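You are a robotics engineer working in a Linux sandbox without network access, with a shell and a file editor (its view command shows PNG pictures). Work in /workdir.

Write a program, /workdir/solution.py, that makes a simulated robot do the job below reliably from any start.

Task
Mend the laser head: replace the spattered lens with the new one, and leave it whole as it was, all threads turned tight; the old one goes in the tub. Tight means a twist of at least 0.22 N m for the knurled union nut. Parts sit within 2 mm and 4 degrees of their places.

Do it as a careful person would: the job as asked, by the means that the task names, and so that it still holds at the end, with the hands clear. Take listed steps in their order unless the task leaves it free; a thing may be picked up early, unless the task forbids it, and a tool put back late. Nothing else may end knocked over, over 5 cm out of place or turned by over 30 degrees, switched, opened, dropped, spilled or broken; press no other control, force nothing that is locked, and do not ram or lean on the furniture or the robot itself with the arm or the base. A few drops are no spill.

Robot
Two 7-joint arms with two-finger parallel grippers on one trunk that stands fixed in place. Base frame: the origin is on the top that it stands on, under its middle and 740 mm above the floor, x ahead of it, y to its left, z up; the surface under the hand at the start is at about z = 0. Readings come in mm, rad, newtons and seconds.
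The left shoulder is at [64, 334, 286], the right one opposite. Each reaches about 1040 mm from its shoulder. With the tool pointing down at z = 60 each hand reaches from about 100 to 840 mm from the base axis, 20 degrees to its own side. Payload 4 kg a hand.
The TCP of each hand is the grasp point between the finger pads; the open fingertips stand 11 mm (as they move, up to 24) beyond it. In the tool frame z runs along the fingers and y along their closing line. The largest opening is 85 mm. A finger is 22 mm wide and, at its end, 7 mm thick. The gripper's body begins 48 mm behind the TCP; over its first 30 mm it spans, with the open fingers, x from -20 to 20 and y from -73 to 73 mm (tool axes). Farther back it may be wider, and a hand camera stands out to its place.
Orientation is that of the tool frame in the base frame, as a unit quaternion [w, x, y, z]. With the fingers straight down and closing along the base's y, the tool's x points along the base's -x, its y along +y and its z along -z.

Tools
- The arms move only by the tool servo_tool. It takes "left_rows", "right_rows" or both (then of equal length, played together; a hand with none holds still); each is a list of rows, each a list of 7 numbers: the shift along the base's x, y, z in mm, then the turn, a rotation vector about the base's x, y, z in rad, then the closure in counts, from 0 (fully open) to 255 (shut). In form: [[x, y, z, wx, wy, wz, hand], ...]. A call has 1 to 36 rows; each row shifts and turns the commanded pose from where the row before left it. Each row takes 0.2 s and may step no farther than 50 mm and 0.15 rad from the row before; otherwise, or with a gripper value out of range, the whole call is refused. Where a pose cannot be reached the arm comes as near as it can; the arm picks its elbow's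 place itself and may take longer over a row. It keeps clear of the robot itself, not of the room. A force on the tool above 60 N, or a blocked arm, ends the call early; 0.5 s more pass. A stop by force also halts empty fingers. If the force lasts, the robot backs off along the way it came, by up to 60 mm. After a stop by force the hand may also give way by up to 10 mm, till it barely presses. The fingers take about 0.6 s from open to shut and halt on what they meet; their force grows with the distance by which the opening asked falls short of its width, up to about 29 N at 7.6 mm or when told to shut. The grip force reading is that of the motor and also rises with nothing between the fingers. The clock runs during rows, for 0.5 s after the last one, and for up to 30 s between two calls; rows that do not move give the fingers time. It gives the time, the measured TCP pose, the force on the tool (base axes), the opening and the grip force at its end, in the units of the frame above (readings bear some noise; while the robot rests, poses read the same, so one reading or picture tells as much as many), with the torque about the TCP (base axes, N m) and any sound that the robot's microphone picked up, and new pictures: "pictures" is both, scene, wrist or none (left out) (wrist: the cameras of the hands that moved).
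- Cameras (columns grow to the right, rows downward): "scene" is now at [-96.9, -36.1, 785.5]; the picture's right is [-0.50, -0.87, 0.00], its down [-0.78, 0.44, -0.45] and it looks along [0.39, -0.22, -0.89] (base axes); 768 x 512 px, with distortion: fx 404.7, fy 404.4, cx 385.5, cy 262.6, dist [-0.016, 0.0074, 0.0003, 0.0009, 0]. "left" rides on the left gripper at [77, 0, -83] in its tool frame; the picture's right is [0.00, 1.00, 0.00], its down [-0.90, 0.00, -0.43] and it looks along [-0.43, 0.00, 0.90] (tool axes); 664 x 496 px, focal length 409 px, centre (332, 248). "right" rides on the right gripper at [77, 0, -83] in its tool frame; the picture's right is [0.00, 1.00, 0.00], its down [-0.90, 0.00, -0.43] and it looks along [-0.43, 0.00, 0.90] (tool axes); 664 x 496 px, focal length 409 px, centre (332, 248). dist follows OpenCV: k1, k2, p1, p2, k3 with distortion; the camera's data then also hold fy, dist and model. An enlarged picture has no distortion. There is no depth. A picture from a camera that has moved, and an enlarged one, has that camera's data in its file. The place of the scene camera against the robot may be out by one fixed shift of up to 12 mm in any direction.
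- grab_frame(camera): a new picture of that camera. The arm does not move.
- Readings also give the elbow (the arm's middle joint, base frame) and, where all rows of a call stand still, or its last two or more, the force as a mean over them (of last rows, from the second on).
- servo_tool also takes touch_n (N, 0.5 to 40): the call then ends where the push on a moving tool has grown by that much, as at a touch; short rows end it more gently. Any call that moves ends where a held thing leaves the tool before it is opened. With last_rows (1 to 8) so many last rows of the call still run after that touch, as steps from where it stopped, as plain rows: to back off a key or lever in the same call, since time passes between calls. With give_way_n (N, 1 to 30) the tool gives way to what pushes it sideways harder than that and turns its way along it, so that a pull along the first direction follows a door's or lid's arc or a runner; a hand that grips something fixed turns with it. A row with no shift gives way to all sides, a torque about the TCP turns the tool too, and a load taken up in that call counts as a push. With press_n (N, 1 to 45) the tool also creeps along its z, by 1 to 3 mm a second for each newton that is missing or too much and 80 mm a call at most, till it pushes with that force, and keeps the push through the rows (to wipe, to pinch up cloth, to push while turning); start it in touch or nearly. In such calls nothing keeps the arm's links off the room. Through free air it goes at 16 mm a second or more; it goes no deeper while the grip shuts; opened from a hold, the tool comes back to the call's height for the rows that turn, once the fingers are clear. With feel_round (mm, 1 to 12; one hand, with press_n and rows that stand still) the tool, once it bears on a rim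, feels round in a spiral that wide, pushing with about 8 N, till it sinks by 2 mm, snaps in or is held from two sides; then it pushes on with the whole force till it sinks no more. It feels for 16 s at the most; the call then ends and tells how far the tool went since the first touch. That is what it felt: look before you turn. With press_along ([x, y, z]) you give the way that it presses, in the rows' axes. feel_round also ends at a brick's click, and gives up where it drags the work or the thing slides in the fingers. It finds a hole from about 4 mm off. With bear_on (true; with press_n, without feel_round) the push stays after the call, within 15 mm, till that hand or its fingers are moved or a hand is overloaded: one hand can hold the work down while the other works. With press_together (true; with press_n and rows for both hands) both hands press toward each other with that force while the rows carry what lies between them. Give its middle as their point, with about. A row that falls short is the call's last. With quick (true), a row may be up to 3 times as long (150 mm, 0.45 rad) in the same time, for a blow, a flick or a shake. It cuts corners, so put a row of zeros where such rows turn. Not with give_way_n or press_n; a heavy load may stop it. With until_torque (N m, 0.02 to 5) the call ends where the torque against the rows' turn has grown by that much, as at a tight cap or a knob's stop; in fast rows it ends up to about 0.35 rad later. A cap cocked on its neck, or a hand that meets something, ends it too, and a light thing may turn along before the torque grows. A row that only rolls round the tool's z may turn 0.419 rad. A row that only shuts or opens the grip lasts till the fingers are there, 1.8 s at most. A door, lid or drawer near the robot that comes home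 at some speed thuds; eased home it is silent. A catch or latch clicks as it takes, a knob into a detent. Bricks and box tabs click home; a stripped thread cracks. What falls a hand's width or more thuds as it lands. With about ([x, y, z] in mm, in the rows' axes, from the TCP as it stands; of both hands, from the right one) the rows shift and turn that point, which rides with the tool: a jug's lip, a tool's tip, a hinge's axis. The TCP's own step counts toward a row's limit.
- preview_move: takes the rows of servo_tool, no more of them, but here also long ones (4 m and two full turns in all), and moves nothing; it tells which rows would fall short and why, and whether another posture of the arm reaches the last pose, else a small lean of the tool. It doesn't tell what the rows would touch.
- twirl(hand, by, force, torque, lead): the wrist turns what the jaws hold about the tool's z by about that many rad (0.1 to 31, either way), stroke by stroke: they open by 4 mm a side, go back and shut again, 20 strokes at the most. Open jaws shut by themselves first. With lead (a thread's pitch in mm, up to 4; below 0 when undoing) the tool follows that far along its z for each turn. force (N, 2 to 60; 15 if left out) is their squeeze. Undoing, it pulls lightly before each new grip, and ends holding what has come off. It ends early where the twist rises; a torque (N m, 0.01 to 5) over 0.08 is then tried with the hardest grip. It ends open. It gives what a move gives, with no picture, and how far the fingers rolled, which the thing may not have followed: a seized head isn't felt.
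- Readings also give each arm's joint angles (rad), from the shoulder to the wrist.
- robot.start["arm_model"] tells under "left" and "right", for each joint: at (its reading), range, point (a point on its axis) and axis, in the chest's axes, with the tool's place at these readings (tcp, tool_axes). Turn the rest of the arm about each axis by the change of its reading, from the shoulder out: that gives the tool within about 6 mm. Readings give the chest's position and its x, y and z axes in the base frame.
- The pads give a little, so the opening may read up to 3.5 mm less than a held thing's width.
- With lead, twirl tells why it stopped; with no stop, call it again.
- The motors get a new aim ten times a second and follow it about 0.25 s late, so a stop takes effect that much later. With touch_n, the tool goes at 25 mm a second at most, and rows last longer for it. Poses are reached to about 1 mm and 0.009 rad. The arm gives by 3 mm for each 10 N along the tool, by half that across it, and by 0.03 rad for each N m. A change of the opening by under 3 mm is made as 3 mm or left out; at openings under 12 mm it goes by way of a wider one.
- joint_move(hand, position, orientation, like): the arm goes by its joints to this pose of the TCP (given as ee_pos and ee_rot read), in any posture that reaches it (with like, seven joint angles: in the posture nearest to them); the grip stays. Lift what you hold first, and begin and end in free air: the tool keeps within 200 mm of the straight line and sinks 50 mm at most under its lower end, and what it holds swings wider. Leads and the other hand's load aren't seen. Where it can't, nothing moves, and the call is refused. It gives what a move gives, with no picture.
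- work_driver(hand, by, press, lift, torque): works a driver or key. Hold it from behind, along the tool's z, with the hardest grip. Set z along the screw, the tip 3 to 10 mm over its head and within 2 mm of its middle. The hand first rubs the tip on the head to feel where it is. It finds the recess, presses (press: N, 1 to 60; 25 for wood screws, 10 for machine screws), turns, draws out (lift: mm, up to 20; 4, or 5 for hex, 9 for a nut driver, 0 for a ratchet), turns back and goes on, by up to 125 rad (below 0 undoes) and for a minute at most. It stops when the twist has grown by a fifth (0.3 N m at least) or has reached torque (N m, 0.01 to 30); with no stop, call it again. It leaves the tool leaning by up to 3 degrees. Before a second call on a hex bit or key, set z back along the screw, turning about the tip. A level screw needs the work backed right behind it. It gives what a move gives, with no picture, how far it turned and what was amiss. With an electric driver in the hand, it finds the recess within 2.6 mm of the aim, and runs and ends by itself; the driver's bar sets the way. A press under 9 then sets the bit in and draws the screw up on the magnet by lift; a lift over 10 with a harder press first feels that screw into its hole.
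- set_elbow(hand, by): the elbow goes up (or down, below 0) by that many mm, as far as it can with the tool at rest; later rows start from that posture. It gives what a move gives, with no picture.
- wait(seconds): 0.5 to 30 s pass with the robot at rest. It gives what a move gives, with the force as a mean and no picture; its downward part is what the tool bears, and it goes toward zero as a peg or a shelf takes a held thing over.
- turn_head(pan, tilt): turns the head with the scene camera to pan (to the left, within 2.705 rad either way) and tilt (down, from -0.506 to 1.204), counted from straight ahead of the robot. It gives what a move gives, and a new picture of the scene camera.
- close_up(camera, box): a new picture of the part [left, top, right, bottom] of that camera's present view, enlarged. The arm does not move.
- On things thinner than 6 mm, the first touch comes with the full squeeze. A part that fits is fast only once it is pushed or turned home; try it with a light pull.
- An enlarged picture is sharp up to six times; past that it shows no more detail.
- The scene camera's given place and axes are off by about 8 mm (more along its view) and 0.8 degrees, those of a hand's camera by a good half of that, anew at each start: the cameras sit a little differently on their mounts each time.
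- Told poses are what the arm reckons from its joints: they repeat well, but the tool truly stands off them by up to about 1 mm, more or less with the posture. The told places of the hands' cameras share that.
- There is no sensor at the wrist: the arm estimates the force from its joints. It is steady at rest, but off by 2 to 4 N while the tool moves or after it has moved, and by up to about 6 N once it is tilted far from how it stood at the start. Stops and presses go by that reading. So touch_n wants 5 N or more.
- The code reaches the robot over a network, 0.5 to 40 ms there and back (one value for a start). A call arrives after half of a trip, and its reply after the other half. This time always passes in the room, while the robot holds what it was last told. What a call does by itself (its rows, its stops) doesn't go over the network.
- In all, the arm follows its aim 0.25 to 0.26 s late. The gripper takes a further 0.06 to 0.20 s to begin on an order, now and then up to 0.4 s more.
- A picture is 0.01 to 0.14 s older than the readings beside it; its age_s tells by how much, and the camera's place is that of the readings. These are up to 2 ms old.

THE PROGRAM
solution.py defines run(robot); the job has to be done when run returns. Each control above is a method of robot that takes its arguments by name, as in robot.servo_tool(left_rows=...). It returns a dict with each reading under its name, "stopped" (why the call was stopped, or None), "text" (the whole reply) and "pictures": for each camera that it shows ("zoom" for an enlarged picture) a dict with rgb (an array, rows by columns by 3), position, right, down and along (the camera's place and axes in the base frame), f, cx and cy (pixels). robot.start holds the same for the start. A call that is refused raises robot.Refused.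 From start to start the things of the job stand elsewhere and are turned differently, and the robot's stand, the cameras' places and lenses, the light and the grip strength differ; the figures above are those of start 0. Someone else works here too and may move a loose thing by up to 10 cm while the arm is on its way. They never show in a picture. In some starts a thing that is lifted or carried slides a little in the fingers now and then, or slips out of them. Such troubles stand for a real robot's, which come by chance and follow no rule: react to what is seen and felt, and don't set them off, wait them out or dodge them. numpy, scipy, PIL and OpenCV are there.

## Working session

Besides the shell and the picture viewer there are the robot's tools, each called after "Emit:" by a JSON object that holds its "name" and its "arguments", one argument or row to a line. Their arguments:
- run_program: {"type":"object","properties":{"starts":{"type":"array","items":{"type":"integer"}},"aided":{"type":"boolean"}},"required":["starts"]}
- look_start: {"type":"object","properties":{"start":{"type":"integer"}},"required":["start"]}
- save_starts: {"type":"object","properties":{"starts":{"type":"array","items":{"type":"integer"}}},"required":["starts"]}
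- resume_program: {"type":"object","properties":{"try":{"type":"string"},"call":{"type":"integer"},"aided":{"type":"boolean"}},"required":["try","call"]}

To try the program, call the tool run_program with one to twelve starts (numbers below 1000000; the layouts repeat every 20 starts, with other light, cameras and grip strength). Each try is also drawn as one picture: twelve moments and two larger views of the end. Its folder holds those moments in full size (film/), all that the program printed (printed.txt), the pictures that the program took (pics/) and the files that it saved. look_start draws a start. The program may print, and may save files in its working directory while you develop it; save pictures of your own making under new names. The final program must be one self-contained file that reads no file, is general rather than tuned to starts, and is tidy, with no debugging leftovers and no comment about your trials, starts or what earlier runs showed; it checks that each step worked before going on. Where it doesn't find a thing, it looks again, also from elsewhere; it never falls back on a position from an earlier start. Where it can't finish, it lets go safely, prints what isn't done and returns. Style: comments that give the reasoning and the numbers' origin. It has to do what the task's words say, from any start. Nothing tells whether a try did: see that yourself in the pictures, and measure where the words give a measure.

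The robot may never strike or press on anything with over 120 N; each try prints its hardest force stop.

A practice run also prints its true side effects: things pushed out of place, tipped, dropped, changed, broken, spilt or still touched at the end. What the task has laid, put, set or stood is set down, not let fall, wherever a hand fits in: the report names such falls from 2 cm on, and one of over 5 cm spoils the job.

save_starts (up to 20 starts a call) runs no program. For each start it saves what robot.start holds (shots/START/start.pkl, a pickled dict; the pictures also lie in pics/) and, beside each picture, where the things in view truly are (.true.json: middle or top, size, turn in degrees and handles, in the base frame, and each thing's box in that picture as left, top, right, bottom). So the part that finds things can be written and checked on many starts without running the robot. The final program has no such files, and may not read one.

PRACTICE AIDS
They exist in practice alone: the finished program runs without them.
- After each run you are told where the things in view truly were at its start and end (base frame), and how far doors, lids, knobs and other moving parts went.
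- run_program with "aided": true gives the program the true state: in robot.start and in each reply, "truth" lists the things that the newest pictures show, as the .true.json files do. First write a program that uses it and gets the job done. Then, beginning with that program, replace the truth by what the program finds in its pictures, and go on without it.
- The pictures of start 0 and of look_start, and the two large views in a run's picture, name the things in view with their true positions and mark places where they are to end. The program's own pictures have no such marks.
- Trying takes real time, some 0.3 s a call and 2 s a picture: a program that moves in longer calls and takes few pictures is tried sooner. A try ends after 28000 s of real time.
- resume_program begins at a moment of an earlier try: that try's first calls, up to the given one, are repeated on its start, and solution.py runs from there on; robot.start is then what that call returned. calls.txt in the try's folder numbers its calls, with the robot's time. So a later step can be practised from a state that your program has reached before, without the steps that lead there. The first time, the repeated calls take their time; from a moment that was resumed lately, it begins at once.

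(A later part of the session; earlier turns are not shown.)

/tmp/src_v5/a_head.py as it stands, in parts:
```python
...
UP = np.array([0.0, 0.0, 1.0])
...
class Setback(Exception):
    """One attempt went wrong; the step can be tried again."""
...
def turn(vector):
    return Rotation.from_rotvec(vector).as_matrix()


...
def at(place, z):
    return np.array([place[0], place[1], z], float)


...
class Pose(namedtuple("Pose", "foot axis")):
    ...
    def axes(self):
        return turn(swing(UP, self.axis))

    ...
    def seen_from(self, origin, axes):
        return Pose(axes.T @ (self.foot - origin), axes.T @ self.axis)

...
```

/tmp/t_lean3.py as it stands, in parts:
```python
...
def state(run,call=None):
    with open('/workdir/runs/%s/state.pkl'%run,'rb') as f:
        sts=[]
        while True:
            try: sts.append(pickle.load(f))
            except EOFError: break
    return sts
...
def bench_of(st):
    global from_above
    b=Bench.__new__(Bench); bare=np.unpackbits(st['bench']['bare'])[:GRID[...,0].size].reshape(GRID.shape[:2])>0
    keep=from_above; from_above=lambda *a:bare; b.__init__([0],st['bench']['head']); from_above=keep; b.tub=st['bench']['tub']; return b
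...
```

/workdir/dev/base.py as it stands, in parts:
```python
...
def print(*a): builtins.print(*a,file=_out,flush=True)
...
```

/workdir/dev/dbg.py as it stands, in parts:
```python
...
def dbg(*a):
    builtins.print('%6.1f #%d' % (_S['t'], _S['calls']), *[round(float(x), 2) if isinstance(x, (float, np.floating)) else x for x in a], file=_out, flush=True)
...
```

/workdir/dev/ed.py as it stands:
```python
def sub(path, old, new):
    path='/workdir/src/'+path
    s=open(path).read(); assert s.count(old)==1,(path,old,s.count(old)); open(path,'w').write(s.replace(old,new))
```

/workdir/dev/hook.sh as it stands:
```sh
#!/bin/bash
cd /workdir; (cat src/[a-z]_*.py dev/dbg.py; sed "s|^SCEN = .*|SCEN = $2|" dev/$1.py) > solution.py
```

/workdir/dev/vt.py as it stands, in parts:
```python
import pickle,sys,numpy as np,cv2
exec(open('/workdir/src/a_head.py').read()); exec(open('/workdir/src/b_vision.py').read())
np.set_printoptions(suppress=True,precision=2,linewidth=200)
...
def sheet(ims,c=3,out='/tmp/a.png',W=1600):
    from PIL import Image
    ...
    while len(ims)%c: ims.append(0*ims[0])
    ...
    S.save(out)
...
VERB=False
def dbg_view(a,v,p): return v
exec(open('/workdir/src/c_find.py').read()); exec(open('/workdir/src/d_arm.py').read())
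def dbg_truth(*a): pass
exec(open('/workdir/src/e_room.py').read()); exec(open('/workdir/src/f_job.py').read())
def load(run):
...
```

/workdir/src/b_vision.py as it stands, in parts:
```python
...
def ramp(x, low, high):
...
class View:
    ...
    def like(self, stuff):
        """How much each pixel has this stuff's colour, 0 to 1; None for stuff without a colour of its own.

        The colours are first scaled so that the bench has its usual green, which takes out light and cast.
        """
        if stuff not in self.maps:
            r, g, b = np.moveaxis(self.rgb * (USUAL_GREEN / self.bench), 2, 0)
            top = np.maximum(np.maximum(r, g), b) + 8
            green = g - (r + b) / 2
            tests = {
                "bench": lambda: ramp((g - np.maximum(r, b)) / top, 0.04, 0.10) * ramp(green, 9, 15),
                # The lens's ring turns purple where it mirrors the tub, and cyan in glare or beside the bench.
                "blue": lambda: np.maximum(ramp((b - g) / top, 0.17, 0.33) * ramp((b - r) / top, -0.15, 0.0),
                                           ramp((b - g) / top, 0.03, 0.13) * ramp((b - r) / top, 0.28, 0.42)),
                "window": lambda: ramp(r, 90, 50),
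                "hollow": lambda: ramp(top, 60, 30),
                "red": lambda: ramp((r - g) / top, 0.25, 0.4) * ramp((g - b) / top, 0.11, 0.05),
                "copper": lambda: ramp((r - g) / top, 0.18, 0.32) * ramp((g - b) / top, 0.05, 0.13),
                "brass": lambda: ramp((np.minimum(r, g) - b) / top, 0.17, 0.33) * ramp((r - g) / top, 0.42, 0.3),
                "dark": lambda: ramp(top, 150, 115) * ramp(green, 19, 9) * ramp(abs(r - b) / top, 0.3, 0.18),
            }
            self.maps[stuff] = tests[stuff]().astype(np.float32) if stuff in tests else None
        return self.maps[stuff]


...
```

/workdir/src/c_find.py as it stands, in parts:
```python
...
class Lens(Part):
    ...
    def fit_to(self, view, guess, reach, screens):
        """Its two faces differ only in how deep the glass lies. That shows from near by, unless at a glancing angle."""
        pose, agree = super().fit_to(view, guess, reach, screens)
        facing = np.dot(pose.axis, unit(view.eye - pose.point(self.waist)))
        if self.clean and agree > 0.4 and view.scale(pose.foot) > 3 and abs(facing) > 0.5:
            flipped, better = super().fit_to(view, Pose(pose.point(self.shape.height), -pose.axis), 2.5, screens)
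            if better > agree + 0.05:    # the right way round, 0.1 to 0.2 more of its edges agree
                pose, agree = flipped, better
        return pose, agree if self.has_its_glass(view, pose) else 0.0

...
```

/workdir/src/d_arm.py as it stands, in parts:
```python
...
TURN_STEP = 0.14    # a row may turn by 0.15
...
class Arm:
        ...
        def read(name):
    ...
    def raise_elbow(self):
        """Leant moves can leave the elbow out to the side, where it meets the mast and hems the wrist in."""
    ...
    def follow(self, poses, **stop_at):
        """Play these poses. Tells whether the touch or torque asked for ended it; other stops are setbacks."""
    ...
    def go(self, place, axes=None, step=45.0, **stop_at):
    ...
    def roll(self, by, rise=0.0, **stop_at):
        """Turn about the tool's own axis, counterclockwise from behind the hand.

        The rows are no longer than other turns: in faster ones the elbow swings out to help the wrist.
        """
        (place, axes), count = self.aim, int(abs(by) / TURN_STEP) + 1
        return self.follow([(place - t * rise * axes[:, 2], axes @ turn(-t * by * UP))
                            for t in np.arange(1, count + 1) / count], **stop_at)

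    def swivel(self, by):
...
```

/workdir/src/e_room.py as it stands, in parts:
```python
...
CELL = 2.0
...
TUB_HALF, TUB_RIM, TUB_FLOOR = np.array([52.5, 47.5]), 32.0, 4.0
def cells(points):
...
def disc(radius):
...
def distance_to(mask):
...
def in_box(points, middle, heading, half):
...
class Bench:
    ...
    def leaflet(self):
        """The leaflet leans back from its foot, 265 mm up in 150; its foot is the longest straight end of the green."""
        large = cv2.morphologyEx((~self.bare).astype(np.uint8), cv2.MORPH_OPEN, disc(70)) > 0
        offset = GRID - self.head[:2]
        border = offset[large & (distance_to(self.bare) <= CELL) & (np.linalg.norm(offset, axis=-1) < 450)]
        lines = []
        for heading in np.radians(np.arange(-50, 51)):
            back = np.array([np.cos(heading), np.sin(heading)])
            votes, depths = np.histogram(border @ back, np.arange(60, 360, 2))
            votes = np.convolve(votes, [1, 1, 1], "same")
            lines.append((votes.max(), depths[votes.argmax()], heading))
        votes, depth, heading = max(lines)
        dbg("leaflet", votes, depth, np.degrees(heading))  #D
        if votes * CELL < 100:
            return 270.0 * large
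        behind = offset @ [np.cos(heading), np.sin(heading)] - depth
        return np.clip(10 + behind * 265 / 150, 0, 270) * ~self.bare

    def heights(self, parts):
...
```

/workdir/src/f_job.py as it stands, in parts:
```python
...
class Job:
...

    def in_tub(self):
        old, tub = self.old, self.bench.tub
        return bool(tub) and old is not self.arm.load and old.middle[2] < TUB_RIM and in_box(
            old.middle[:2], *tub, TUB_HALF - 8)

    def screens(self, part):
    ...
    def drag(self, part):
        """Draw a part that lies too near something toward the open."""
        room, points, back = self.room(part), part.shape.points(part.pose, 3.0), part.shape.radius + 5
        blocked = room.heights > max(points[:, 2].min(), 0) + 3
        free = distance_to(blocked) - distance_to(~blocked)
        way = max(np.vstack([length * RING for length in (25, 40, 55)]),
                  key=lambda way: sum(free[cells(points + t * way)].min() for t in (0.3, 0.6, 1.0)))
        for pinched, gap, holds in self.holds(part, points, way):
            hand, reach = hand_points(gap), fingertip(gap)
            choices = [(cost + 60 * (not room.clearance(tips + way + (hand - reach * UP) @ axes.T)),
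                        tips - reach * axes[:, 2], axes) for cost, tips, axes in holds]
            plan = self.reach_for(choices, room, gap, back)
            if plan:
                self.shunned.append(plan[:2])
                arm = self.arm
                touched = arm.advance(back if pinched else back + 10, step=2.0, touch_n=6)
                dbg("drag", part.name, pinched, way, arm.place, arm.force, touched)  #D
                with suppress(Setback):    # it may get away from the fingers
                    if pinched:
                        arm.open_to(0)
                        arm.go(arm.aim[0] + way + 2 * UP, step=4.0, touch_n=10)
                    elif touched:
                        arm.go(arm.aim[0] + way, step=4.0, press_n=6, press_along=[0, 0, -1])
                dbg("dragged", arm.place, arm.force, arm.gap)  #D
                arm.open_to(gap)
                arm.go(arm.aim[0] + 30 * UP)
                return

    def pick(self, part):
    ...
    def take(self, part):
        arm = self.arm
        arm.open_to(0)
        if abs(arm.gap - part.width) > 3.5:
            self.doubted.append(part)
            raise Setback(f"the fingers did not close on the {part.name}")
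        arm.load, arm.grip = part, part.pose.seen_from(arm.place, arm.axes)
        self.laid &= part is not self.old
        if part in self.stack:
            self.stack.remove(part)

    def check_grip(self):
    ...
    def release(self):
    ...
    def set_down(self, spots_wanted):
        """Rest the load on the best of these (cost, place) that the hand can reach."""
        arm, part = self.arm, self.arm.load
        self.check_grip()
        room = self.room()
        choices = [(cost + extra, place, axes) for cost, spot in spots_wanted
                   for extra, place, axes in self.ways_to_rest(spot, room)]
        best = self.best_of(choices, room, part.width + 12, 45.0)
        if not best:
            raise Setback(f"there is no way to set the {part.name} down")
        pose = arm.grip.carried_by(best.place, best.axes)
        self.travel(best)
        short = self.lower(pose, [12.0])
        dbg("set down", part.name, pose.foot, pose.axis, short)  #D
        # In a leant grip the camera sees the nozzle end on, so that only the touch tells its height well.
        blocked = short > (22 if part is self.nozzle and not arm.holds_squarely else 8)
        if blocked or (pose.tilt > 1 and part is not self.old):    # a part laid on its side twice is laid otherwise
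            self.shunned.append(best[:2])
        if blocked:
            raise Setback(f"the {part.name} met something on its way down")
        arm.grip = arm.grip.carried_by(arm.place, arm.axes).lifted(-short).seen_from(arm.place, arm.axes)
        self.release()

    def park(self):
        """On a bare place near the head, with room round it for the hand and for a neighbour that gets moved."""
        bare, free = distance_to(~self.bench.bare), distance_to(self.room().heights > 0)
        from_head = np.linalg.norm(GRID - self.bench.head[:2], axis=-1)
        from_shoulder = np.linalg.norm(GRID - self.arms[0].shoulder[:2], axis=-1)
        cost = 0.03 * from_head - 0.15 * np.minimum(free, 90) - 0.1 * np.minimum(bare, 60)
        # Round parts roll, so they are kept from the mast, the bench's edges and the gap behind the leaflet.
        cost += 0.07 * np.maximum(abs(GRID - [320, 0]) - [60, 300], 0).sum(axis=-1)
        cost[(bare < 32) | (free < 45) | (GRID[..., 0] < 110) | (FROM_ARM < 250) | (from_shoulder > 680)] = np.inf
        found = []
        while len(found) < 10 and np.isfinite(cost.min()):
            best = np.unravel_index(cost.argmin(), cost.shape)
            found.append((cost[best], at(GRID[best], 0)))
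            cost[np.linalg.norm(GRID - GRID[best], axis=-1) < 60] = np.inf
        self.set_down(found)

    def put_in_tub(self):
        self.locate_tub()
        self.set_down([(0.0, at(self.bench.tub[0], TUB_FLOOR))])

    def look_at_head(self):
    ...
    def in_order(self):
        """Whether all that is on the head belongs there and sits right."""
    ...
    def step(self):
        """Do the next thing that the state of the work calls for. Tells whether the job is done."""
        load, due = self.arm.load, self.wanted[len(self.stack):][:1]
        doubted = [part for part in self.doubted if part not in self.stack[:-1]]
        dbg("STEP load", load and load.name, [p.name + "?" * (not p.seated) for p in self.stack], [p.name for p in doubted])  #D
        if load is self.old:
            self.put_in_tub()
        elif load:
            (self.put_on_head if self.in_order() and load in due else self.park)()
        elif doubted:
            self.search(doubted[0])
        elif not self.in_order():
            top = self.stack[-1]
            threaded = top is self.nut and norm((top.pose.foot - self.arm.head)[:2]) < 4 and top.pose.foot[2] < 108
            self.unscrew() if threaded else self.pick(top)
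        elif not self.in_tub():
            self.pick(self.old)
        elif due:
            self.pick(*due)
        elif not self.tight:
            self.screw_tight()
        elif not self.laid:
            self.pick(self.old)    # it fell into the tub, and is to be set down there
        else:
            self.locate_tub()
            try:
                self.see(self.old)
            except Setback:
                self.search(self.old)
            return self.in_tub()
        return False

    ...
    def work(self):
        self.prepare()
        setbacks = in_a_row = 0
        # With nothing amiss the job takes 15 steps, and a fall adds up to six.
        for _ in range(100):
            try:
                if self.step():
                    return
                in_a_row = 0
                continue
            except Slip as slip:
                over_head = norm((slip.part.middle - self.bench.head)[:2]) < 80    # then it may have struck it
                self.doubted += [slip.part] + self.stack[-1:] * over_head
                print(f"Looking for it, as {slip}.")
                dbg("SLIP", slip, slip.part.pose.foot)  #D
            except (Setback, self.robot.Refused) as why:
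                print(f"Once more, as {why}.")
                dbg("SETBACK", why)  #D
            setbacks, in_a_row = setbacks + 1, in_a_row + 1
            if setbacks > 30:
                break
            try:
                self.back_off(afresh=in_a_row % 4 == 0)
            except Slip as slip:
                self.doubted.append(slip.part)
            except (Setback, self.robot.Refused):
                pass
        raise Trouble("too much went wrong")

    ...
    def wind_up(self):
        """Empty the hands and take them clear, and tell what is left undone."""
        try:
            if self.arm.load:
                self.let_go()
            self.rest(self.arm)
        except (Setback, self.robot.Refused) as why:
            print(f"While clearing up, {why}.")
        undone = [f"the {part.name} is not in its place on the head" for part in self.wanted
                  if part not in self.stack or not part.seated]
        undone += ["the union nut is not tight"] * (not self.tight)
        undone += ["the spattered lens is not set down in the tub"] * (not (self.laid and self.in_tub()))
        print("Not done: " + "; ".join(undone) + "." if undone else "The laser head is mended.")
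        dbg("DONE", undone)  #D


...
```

```bash
cd /workdir; grep " q \|STEP\|tip" runs/048_start7/out.txt | awk '/ q /{ n=$(NF-1); if (n>=12) print; next} {print}' | cut -c1-135 | sed 's/ \+/ /g' | head -90
```

```text
 4.0 #1 q left [-0.6 0.21 0.53 1.25 -0.11 1.71 0.12] [132. 386.1 697.1] [279.9, 659.8, 429.9] 17 []
 10.7 #2 q right [-0.28 0.27 1.01 1.25 -0.23 1.74 0.25] [ 172. -371.1 688.9] [279.8, -661.0, 430.3] 31 []
 17.8 #4 q left [ 0.6 0.02 -0.38 1.87 0.01 1.26 2.41] [ 67. 331.9 707. ] [228.4, 82.7, 299.9] 32 []
 23.8 #11 q left [ 0.53 -0.04 -0.43 1.92 -0.02 1.26 0.85] [ 46.2 345.2 705.9] [214.9, 98.8, 300.3] 12 []
 27.6 #14 q left [ 0.47 -0.04 -0.48 1.92 -0.01 1.26 -0.75] [ 45.2 344. 705.9] [214.9, 98.9, 300.1] 12 []
 31.3 #17 q left [ 0.41 -0.04 -0.53 1.92 -0.02 1.26 -2.34] [ 44.8 343. 706.1] [214.7, 98.7, 299.7] 12 []
 36.8 #23 q left [ 0.35 0.08 -0.66 2.1 0.06 0.98 -0.84] [ 90.1 326.1 706. ] [214.6, 98.8, 220.1] 12 []
 40.5 #26 q left [ 0.16 0.1 -0.87 2.1 0.09 0.97 0.73] [ 96.9 332. 705. ] [214.7, 98.6, 219.8] 12 []
 44.2 #29 q left [-0.04 0.14 -1.1 2.1 0.15 0.98 2.25] [113.9 341. 703.1] [215.2, 98.3, 219.9] 12 []
 58.4 #32 q left [-1.16 0.21 -0.24 1.23 0.05 1.7 -0.05] [ 90. 412.9 697.1] [280.6, 660.8, 430.2] 34 []
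 62.9 #33 q right [ 0.87 0.43 -0.52 1.4 0.21 1.38 -2.57] [ 175.9 -202. 670.1] [224.7, 101.1, 299.5] 18 []
 68.0 #38 q right [ 0.66 0.52 -0.9 1.39 0.41 1.43 -1.14] [ 226.9 -210.1 653.1] [224.8, 100.5, 300.7] 12 []
 71.8 #41 q right [ 0.52 0.69 -1.3 1.39 0.66 1.55 0.25] [ 294.1 -207.1 614.1] [225.1, 100.6, 300.7] 12 []
 75.5 #44 q right [ 0.52 0.92 -1.67 1.38 0.94 1.77 1.63] [ 354.1 -177.1 544.9] [225.2, 100.7, 300.3] 12 []
 80.9 #50 q right [ 0.52 0.79 -1.28 1.55 0.76 1.38 0.15] [ 320.1 -192.1 586.1] [224.8, 101.1, 220.7] 12 []
 84.6 #53 q right [ 0.66 0.6 -0.88 1.56 0.48 1.22 -1.21] [ 249.1 -193. 636. ] [225.0, 100.9, 219.9] 12 []
 88.3 #56 q right [ 0.89 0.49 -0.48 1.57 0.24 1.15 -2.6 ] [ 188.1 -182.8 659.1] [225.1, 100.8, 220.3] 12 []
 88.3 #57 STEP load None ['spattered lens', 'nozzle', 'union nut'] []
 96.5 #59 q right [-0.32 0.25 0.94 1.26 -0.2 1.73 0.22] [ 162. -372. 692.] [279.1, -659.9, 430.6] 20 []
 103.0 #62 q left [ 0.42 0.92 -1.06 1.6 0.52 1.66 -0.58] [366.9 202.8 545. ] [242.4, 68.9, 166.6] 22 []
 111.1 #66 q left [ 0.08 0.87 -0.96 1.83 0.29 1.24 -0.93] [376.9 311.1 563.1] [234.5, 98.1, 126.5] 17 []
 122.7 #72 q left [-0.2 0.24 -1.33 2.07 0.27 1.03 2.1 ] [149.9 359. 696. ] [224.6, 100.9, 224.7] 30 []
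 126.2 #73 q left [ 0.07 0.39 -1.1 2.22 0.49 0.81 1.87] [214.1 327.8 676.9] [225.1, 100.9, 151.8] 15 []
 128.6 #74 tip [225. 100.2 143.8] [-0.3 0. 1.9]
 139.9 #80 q left [ 0.96 0.2 0.02 2.26 -0.01 0.69 -2.37] [112. 265.1 698.1] [224.9, 100.9, 145.3] 35 []
 149.3 #83 q left [ 0.09 0.39 -1.06 2.23 0.48 0.77 1.88] [214. 323.9 676.9] [224.4, 101.1, 145.4] 35 []
 158.7 #86 q left [ 0.97 0.2 0.03 2.25 -0.01 0.69 -2.36] [112. 263.9 698.1] [224.8, 100.5, 145.7] 35 []
 167.9 #89 q left [ 0.11 0.38 -1.05 2.23 0.48 0.77 1.89] [211.1 322.1 678.1] [224.3, 101.3, 145.7] 35 []
 177.3 #92 q left [ 0.97 0.2 0.04 2.25 -0.01 0.69 -2.36] [111. 264.1 697.9] [224.7, 101.1, 146.0] 35 []
 187.0 #95 q left [ 0.12 0.38 -1.04 2.24 0.48 0.76 1.89] [208.9 321. 679. ] [224.3, 100.6, 145.0] 35 []
 196.4 #98 q left [ 0.98 0.2 0.05 2.26 -0.02 0.68 -2.35] [110.9 263.9 698. ] [225.0, 100.9, 145.1] 35 []
 206.0 #101 q left [ 0.12 0.38 -1.03 2.23 0.47 0.77 1.9 ] [209.1 320. 679. ] [224.3, 100.8, 145.3] 35 []
 215.4 #104 q left [ 0.98 0.2 0.04 2.26 -0.02 0.69 -2.35] [110.9 264.1 698.1] [225.1, 100.8, 145.8] 35 []
 224.6 #107 q left [ 0.14 0.36 -1. 2.23 0.44 0.76 1.93] [203. 318. 681.7] [223.9, 100.7, 145.5] 35 []
 234.0 #110 q left [ 0.99 0.2 0.07 2.25 -0.03 0.69 -2.34] [110.8 262. 698.2] [224.9, 100.8, 145.0] 35 []
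 243.2 #113 q left [ 0.15 0.35 -0.99 2.24 0.44 0.75 1.94] [200. 317.1 682. ] [224.5, 101.0, 145.1] 35 []
 252.3 #121 STEP load union nut ['spattered lens', 'nozzle'] []
 263.5 #130 q left [ 0.63 0.79 -0.47 1.76 0.51 0.7 0.72] [302.2 161. 585.8] [337.5, -50.4, 41.7] 13 []
 265.7 #133 STEP load None ['spattered lens', 'nozzle'] []
 270.3 #136 q left [ 0.46 0.05 -0.51 2.09 0.04 1. 0.07] [ 79.9 327.3 705.8] [224.4, 100.9, 228.8] 13 []
 274.9 #139 q left [ 0.51 0.21 -0.5 2.23 0.14 0.74 -0.06] [136.1 293.9 697.9] [224.3, 101.0, 156.9] 15 []
 277.4 #141 STEP load nozzle ['spattered lens'] []
 281.3 #144 q left [ 0.98 0.78 -0.43 1.13 0.3 1.29 -0.33] [229. 90. 587.2] [280.2, -208.1, 193.9] 12 []
 288.3 #150 q left [ 0.99 0.94 -0.37 1.29 0.36 0.97 -0.37] [250.9 48.9 535.2] [280.0, -207.8, 49.3] 13 []
 290.8 #153 STEP load None ['spattered lens'] []
 301.1 #161 STEP load spattered lens [] []
 312.1 #173 q left [ 1.03 0.72 -0.23 1.85 0.28 0.58 -0.92] [207.1 94.8 602. ] [226.4, -84.5, 32.9] 13 []
 314.2 #176 STEP load None [] []
 326.6 #186 STEP load new lens [] []
 339.9 #196 q left [ 0.86 0.93 -0.39 1.71 -0.06 1.03 -0.61] [282. 78.8 539.9] [125.2, -19.6, 29.3] 13 []
 342.0 #199 STEP load None [] []
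 356.9 #209 STEP load new lens [] []
 366.1 #218 q left [ 0.68 0.26 -0.33 2.29 0.16 0.61 -0.15] [145.1 269.1 693.2] [224.2, 101.3, 127.8] 12 []
 368.2 #222 STEP load None ['new lens'] []
 376.2 #228 STEP load None ['new lens'] []
 384.0 #236 q left [ 1.03 0.92 -0.29 1.32 0.29 0.93 -0.26] [237.1 46.9 542.1] [279.9, -207.2, 48.9] 14 []
 387.1 #238 STEP load nozzle ['new lens'] []
 391.4 #241 q left [ 0.63 0.13 -0.34 2.18 0.06 0.84 -0.04] [106.7 303. 702.9] [224.2, 102.1, 182.6] 17 []
 396.9 #247 q left [ 0.65 0.19 -0.34 2.23 0.09 0.74 -0.08] [124.9 287.9 699.1] [224.2, 101.6, 157.4] 12 []
 399.5 #251 STEP load None ['new lens', 'nozzle'] []
 411.4 #261 STEP load union nut ['new lens', 'nozzle'] []
 418.7 #264 q left [ 0.81 0.04 -0.16 2.04 0.03 1.09 -2.01] [ 73.9 323. 705.9] [224.9, 100.4, 245.8] 31 []
 430.1 #270 q left [ 0.83 0.2 -0.17 2.24 0.09 0.7 -2.09] [120.9 272.1 698. ] [224.5, 100.6, 147.5] 36 []
 433.6 #274 STEP load None ['new lens', 'nozzle', 'union nut'] []
 440.0 #278 q left [ 0.82 0.19 -0.15 2.24 0.05 0.72 -2.44] [118.2 275.2 698.9] [224.1, 100.6, 152.0] 15 []
 442.4 #279 tip [224.8 100.4 143.8] [-0.4 1.1 0. ]
 457.6 #285 q left [-0.01 0.54 -1.31 2.24 0.7 0.88 1.63] [269.9 342. 650.3] [224.6, 100.5, 144.3] 35 []
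 466.7 #288 q left [ 0.85 0.2 -0.11 2.25 0.04 0.7 -2.41] [119.8 269.9 698. ] [224.7, 101.2, 146.2] 35 []
 479.9 #291 q left [-0.01 0.54 -1.31 2.24 0.71 0.88 1.62] [271. 342.1 650.1] [224.8, 100.4, 144.4] 35 []
 489.5 #294 q left [ 0.84 0.2 -0.12 2.25 0.03 0.69 -2.41] [119.9 270.9 697.9] [223.9, 101.1, 146.0] 35 []
 498.9 #297 q left [-0.01 0.54 -1.31 2.24 0.71 0.88 1.62] [272.1 342. 649.9] [224.5, 100.8, 144.1] 35 []
 508.3 #300 q left [ 0.85 0.2 -0.12 2.25 0.04 0.69 -2.42] [120.2 270.9 698. ] [224.1, 101.1, 146.2] 35 []
 517.9 #303 q left [-0.01 0.55 -1.31 2.23 0.7 0.89 1.63] [272.1 343.1 649.1] [224.8, 100.4, 144.4] 35 []
 527.1 #306 q left [ 0.84 0.2 -0.12 2.25 0.03 0.69 -2.41] [120. 270.9 697.8] [224.1, 101.6, 146.1] 35 []
 536.5 #309 q left [-0.02 0.53 -1.32 2.23 0.69 0.89 1.64] [268. 344. 650.9] [224.7, 100.5, 147.3] 35 []
 546.1 #312 q left [ 0.84 0.2 -0.11 2.25 0.04 0.69 -2.41] [119.1 271. 698.2] [224.4, 101.1, 146.1] 35 []
 550.6 #315 q left [ 0.66 0.22 -0.34 2.24 0.12 0.7 -1.29] [134.1 279.8 697. ] [225.1, 100.4, 147.2] 35 []
 558.0 #321 q left [ 0.68 0.71 -0.51 1.61 0.25 1.52 -0.24] [274.9 165. 608. ] [243.2, 69.3, 167.3] 17 []
 573.3 #335 STEP load None ['new lens', 'nozzle', 'union nut'] []
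 577.9 #338 q left [ 0.93 0.56 -0.37 1.61 0.23 1.02 -0.99] [197.1 156.1 644.2] [241.5, -107.9, 170.4] 13 []
 583.1 #342 q left [-0.35 0.25 0.89 1.26 -0.19 1.73 0.21] [159. 374. 692.] [279.3, 660.1, 429.3] 21 []
```

```bash
cd /workdir; cat > /tmp/e.py <<'E'
exec(open('/workdir/dev/ed.py').read())
sub('b_vision.py','''                "blue": lambda: np.maximum(ramp((b - g) / top, 0.17, 0.33) * ramp((b - r) / top, -0.15, 0.0),
                                           ramp((b - g) / top, 0.03, 0.13) * ramp((b - r) / top, 0.28, 0.42)),
''','''                "blue": lambda: np.maximum(ramp(bluer, 0.17, 0.33) * ramp((b - r) / top, -0.15, 0.0),
                                           ramp(bluer, 0.03, 0.13) * ramp(np.maximum(b - r, r - g) / top, 0.28, 0.42)),
''')
sub('b_vision.py','''            green = g - (r + b) / 2
''','''            green, bluer = g - (r + b) / 2, (b - g) / top
''')
sub('c_find.py','if self.clean and agree > 0.4 and view','if agree > 0.4 and view')
sub('d_arm.py','''        The rows are no longer than other turns: in faster ones the elbow swings out to help the wrist.
        """
        (place, axes), count = self.aim, int(abs(by) / TURN_STEP) + 1
        return self.follow([(place - t * rise * axes[:, 2], axes @ turn(-t * by * UP))
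                            for t in np.arange(1, count + 1) / count], **stop_at)
''','''        The elbow swings out to help the wrist, and could reach the leaflet: so slow rows, and twelve at a time.
        """
        (place, axes), count = self.aim, int(abs(by) / TURN_STEP) + 1
        poses = [(place - t * rise * axes[:, 2], axes @ turn(-t * by * UP)) for t in np.arange(1, count + 1) / count]
        for first in range(0, count, 12):
            self.raise_elbow()
            if self.follow(poses[first:first + 12], **stop_at):
                return True
        return False
''')
sub('e_room.py','''        behind = offset @ [np.cos(heading), np.sin(heading)] - depth
        return np.clip(10 + behind * 265 / 150, 0, 270) * ~self.bare
''','''        behind, along = np.moveaxis(offset @ turn(heading * UP)[:2, :2] - [depth, 0], -1, 0)
        # It is 420 mm wide. Beside its ends it only hides the bench, as far back as the wall may stand.
        middle = np.median(along[large & (abs(behind) < 3) & (distance_to(self.bare) <= CELL)])
        beside = along[(cv2.erode(self.bare.astype(np.uint8), disc(4)) > 0) & (abs(behind - 20) < 5)]
        ends = beside[beside < middle].max(initial=-np.inf), beside[beside > middle].min(initial=np.inf)
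        clear = (ends[1] - ends[0] > 410) & ((along < ends[0]) | (along > ends[1])) & (behind < 250)
        dbg("   ends", np.array(ends))  #D
        return np.clip(10 + behind * 265 / 150, 0, 270) * ~(self.bare | clear)
''')
sub('f_job.py','''                self.doubted += [slip.part] + self.stack[-1:] * over_head
''','''                self.doubted = [slip.part] + self.doubted + self.stack[-1:] * over_head
''')
sub('f_job.py','''                arm.go(arm.aim[0] + 30 * UP)
''','''                arm.go(arm.aim[0] + 45 * UP)    # out of the nut's mouth, too
''')
E
python3 /tmp/e.py; cat > /tmp/t_leaf.py <<'E'
__name__='x'
exec(open('/tmp/t_lean3.py').read())
import glob,re,os,json
runs={}
for f in sorted(glob.glob('/workdir/runs/04[045]*/state.pkl')):
    r=f.split('/')[-2]; s=int(r.split('start')[1])%20
    runs[s]=r
ims=[]; VERB=True
for s in sorted(runs):
    st=state(runs[s])[0]; b=bench_of(st)
    h=b.heights([]); im=np.dstack([np.clip(h*3,0,255),b.bare*90+np.clip(h,0,160),np.clip(h,0,255)]).astype(np.uint8)
    try:
        T=pickle.load(open(f'/workdir/shots/{s}/start.pkl','rb'))
        for j in glob.glob(f'/workdir/shots/{s}/pics/*scene*.true.json'):
            for t in json.load(open(j)) if isinstance(json.load(open(j)),list) else json.load(open(j))['things']:
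                if 'leaflet' in t['name']:
                    c=np.array(t['centre']); R=turn(np.radians(t['yaw'])*UP); P=[c+R@[a*210,bb*96.5,0] for a,bb in ((-1,-1),(-1,1),(1,1),(1,-1))]
                    cv2.polylines(im,[np.array([cells(p)[::-1] for p in P],np.int32)],True,(0,0,255),2)
    except Exception as e: print(s,repr(e))
    im=np.ascontiguousarray(im[::-1,::-1]); cv2.putText(im,str(s),(10,30),0,1,(255,0,0),2); ims.append(im)
sheet(ims,4)
E
python3 /tmp/t_leaf.py
```

```text
leaflet 177 250 -1.0
   ends [-295.49  168.58]
leaflet 162 206 15.0
   ends [-266.48  186.1 ]
leaflet 154 212 -19.0
   ends [-83.98 364.45]
leaflet 171 118 4.0
   ends [-178.11  275.02]
leaflet 156 170 -15.0
   ends [-123.53  323.26]
leaflet 167 242 10.0
   ends [-297.    149.51]
leaflet 164 94 -15.0
   ends [-81.13 375.32]
leaflet 166 94 -5.0
   ends [-76.77 378.47]
leaflet 168 168 11.0
   ends [-154.33  298.3 ]
leaflet 173 110 -2.0
   ends [-247.74  202.55]
leaflet 128 98 13.0
   ends [-393.23   63.39]
leaflet 171 212 10.0
   ends [-230.67  216.19]
leaflet 163 92 -7.0
   ends [-137.19  327.95]
leaflet 141 168 -15.0
   ends [-91.47 362.  ]
leaflet 120 182 -7.0
   ends [-275.88  244.07]
leaflet 162 264 4.0
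   ends [-276.24  172.35]
leaflet 150 260 7.0
   ends [-289.73  155.31]
leaflet 183 272 -10.0
   ends [  -inf 150.59]
leaflet 174 124 -10.0
   ends [-223.15  227.65]
leaflet 160 148 -7.0
   ends [-278.59  201.17]
```

View /tmp/a.png

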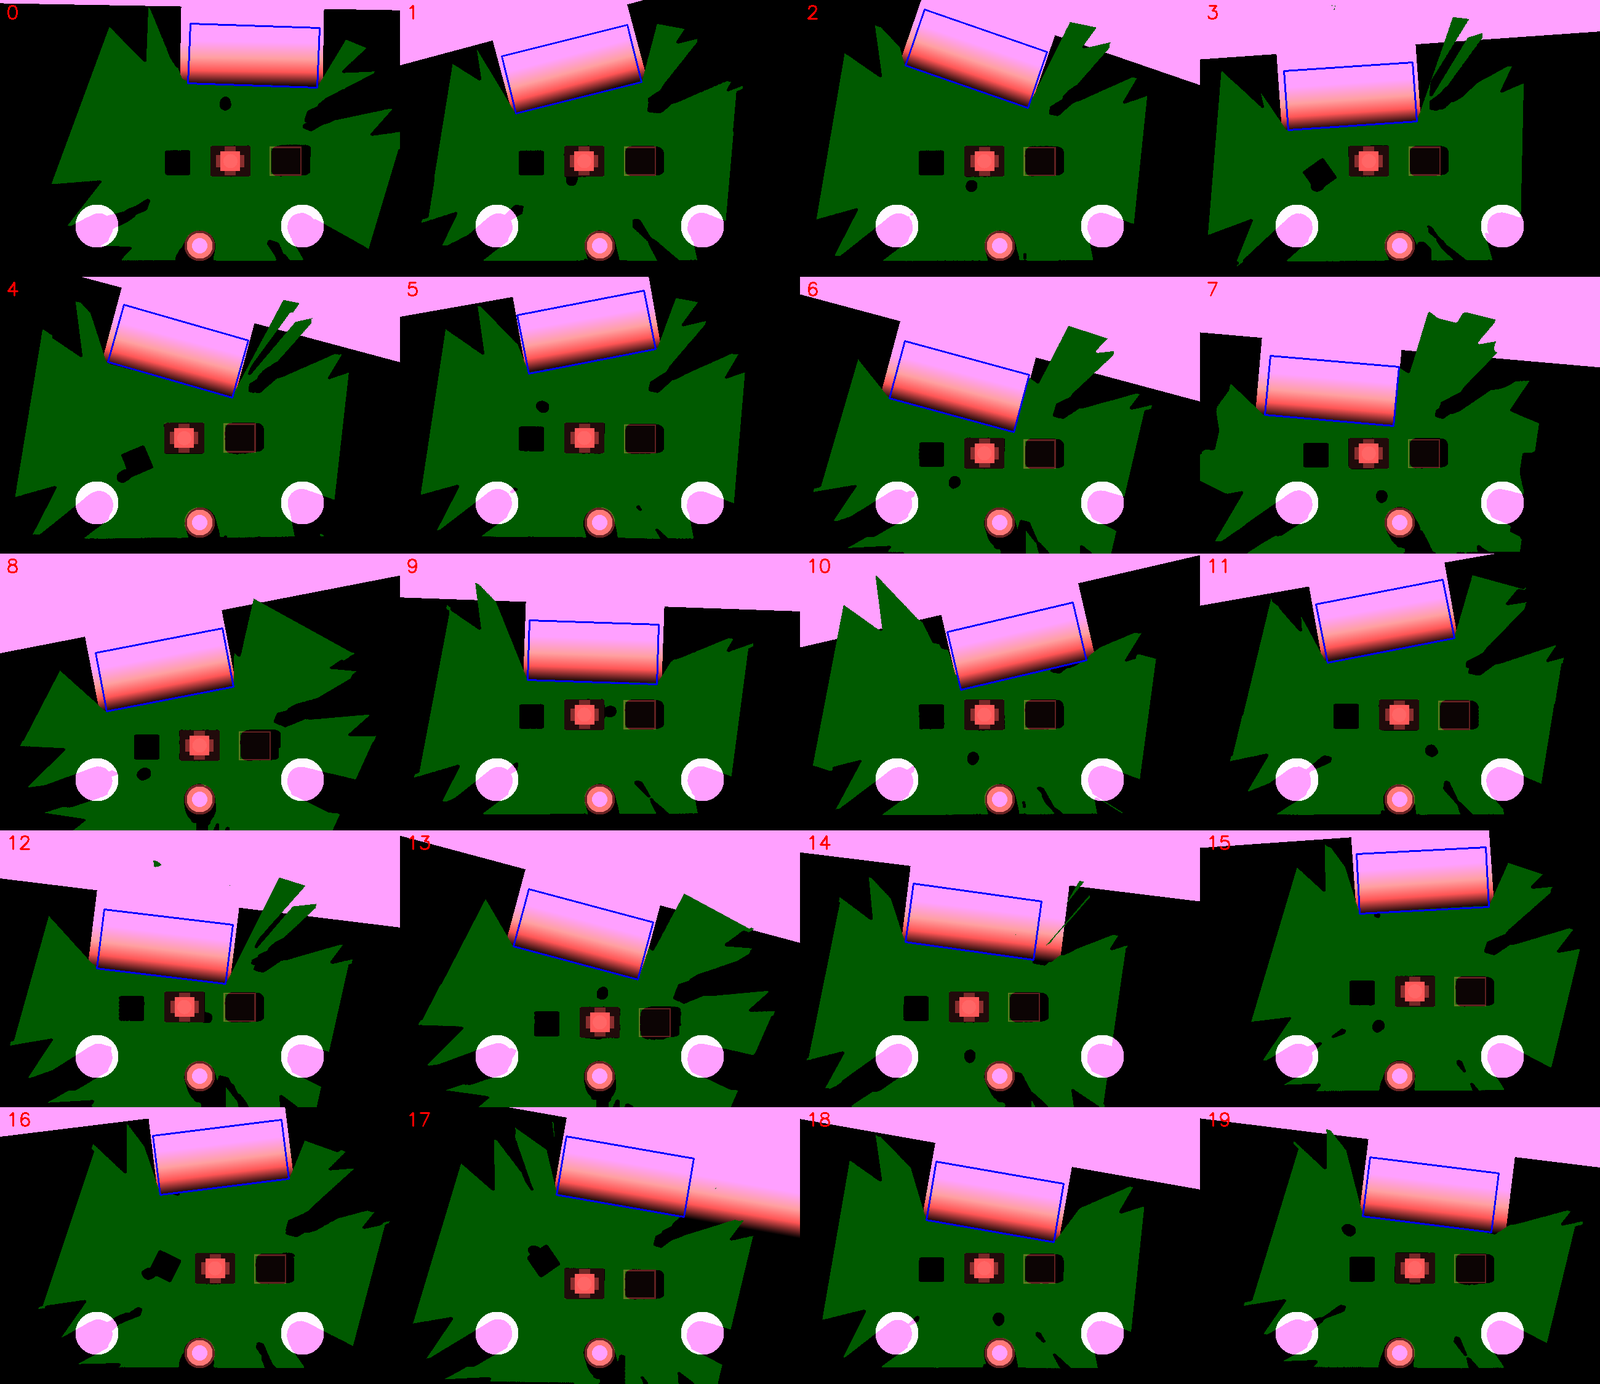

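```bash
cd /workdir; cat > /tmp/e.py <<'E'
exec(open('/workdir/dev/ed.py').read())
sub('f_job.py','''    def in_tub(self):
        old, tub = self.old, self.bench.tub
        return bool(tub) and old is not self.arm.load and old.middle[2] < TUB_RIM and in_box(
            old.middle[:2], *tub, TUB_HALF - 8)
''','''    def in_tub(self, part):
        tub = self.bench.tub
        return bool(tub) and part is not self.arm.load and in_box(part.middle[:2], *tub, TUB_HALF - 8)
''')
sub('f_job.py','''        """Rest the load on the best of these (cost, place) that the hand can reach."""
''','''        """Rest the load on the best of these (cost, place) that the hand can reach. Tells whether there was one."""
''')
sub('f_job.py','''        if not best:
            raise Setback(f"there is no way to set the {part.name} down")
        pose =''','''        if not best:
            return False
        pose =''')
sub('f_job.py','''.seen_from(arm.place, arm.axes)
        self.release()

    def park''','''.seen_from(arm.place, arm.axes)
        self.release()
        return True

    def park''')
sub('f_job.py','''        self.set_down(found)
''','''        if not self.set_down(found):
            raise Setback(f"there is no way to set the {self.arm.load.name} down")
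''')
sub('f_job.py','''        self.set_down([(0.0, at(self.bench.tub[0], TUB_FLOOR))])
''','''        if not self.set_down([(0.0, at(self.bench.tub[0], TUB_FLOOR))]):
            self.park()    # to take it again in a handier grip
''')
sub('f_job.py','''        dbg("STEP load", load and load.name, [p.name + "?" * (not p.seated) for p in self.stack], [p.name for p in doubted])  #D
''','''        dbg("STEP load", load and load.name, [p.name + "?" * (not p.seated) for p in self.stack], [p.name for p in doubted], self.arm.side, self.arm.joints.round(1))  #D
''')
sub('f_job.py','''        elif not self.in_order():
            top''','''        elif any(map(self.in_tub, self.wanted)):
            self.pick(next(filter(self.in_tub, self.wanted)))    # it fell in, and takes the old lens's room
        elif not self.in_order():
            top''')
sub('f_job.py','elif not self.in_tub():','elif not self.in_tub(self.old):')
sub('f_job.py','return self.in_tub()','return self.in_tub(self.old)')
sub('f_job.py','self.laid and self.in_tub())','self.laid and self.in_tub(self.old))')
E
python3 /tmp/e.py; grep -n "in_tub" src/f_job.py; dev/hook.sh x13 "(2, 4, 0.75)"
```

```text
150:    def in_tub(self, part):
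607:    def put_in_tub(self):
785:            self.put_in_tub()
790:        elif any(map(self.in_tub, self.wanted)):
791:            self.pick(next(filter(self.in_tub, self.wanted)))    # it fell in, and takes the old lens's room
796:        elif not self.in_tub(self.old):
810:            return self.in_tub(self.old)
876:        undone += ["the spattered lens is not set down in the tub"] * (not (self.laid and self.in_tub(self.old)))
```

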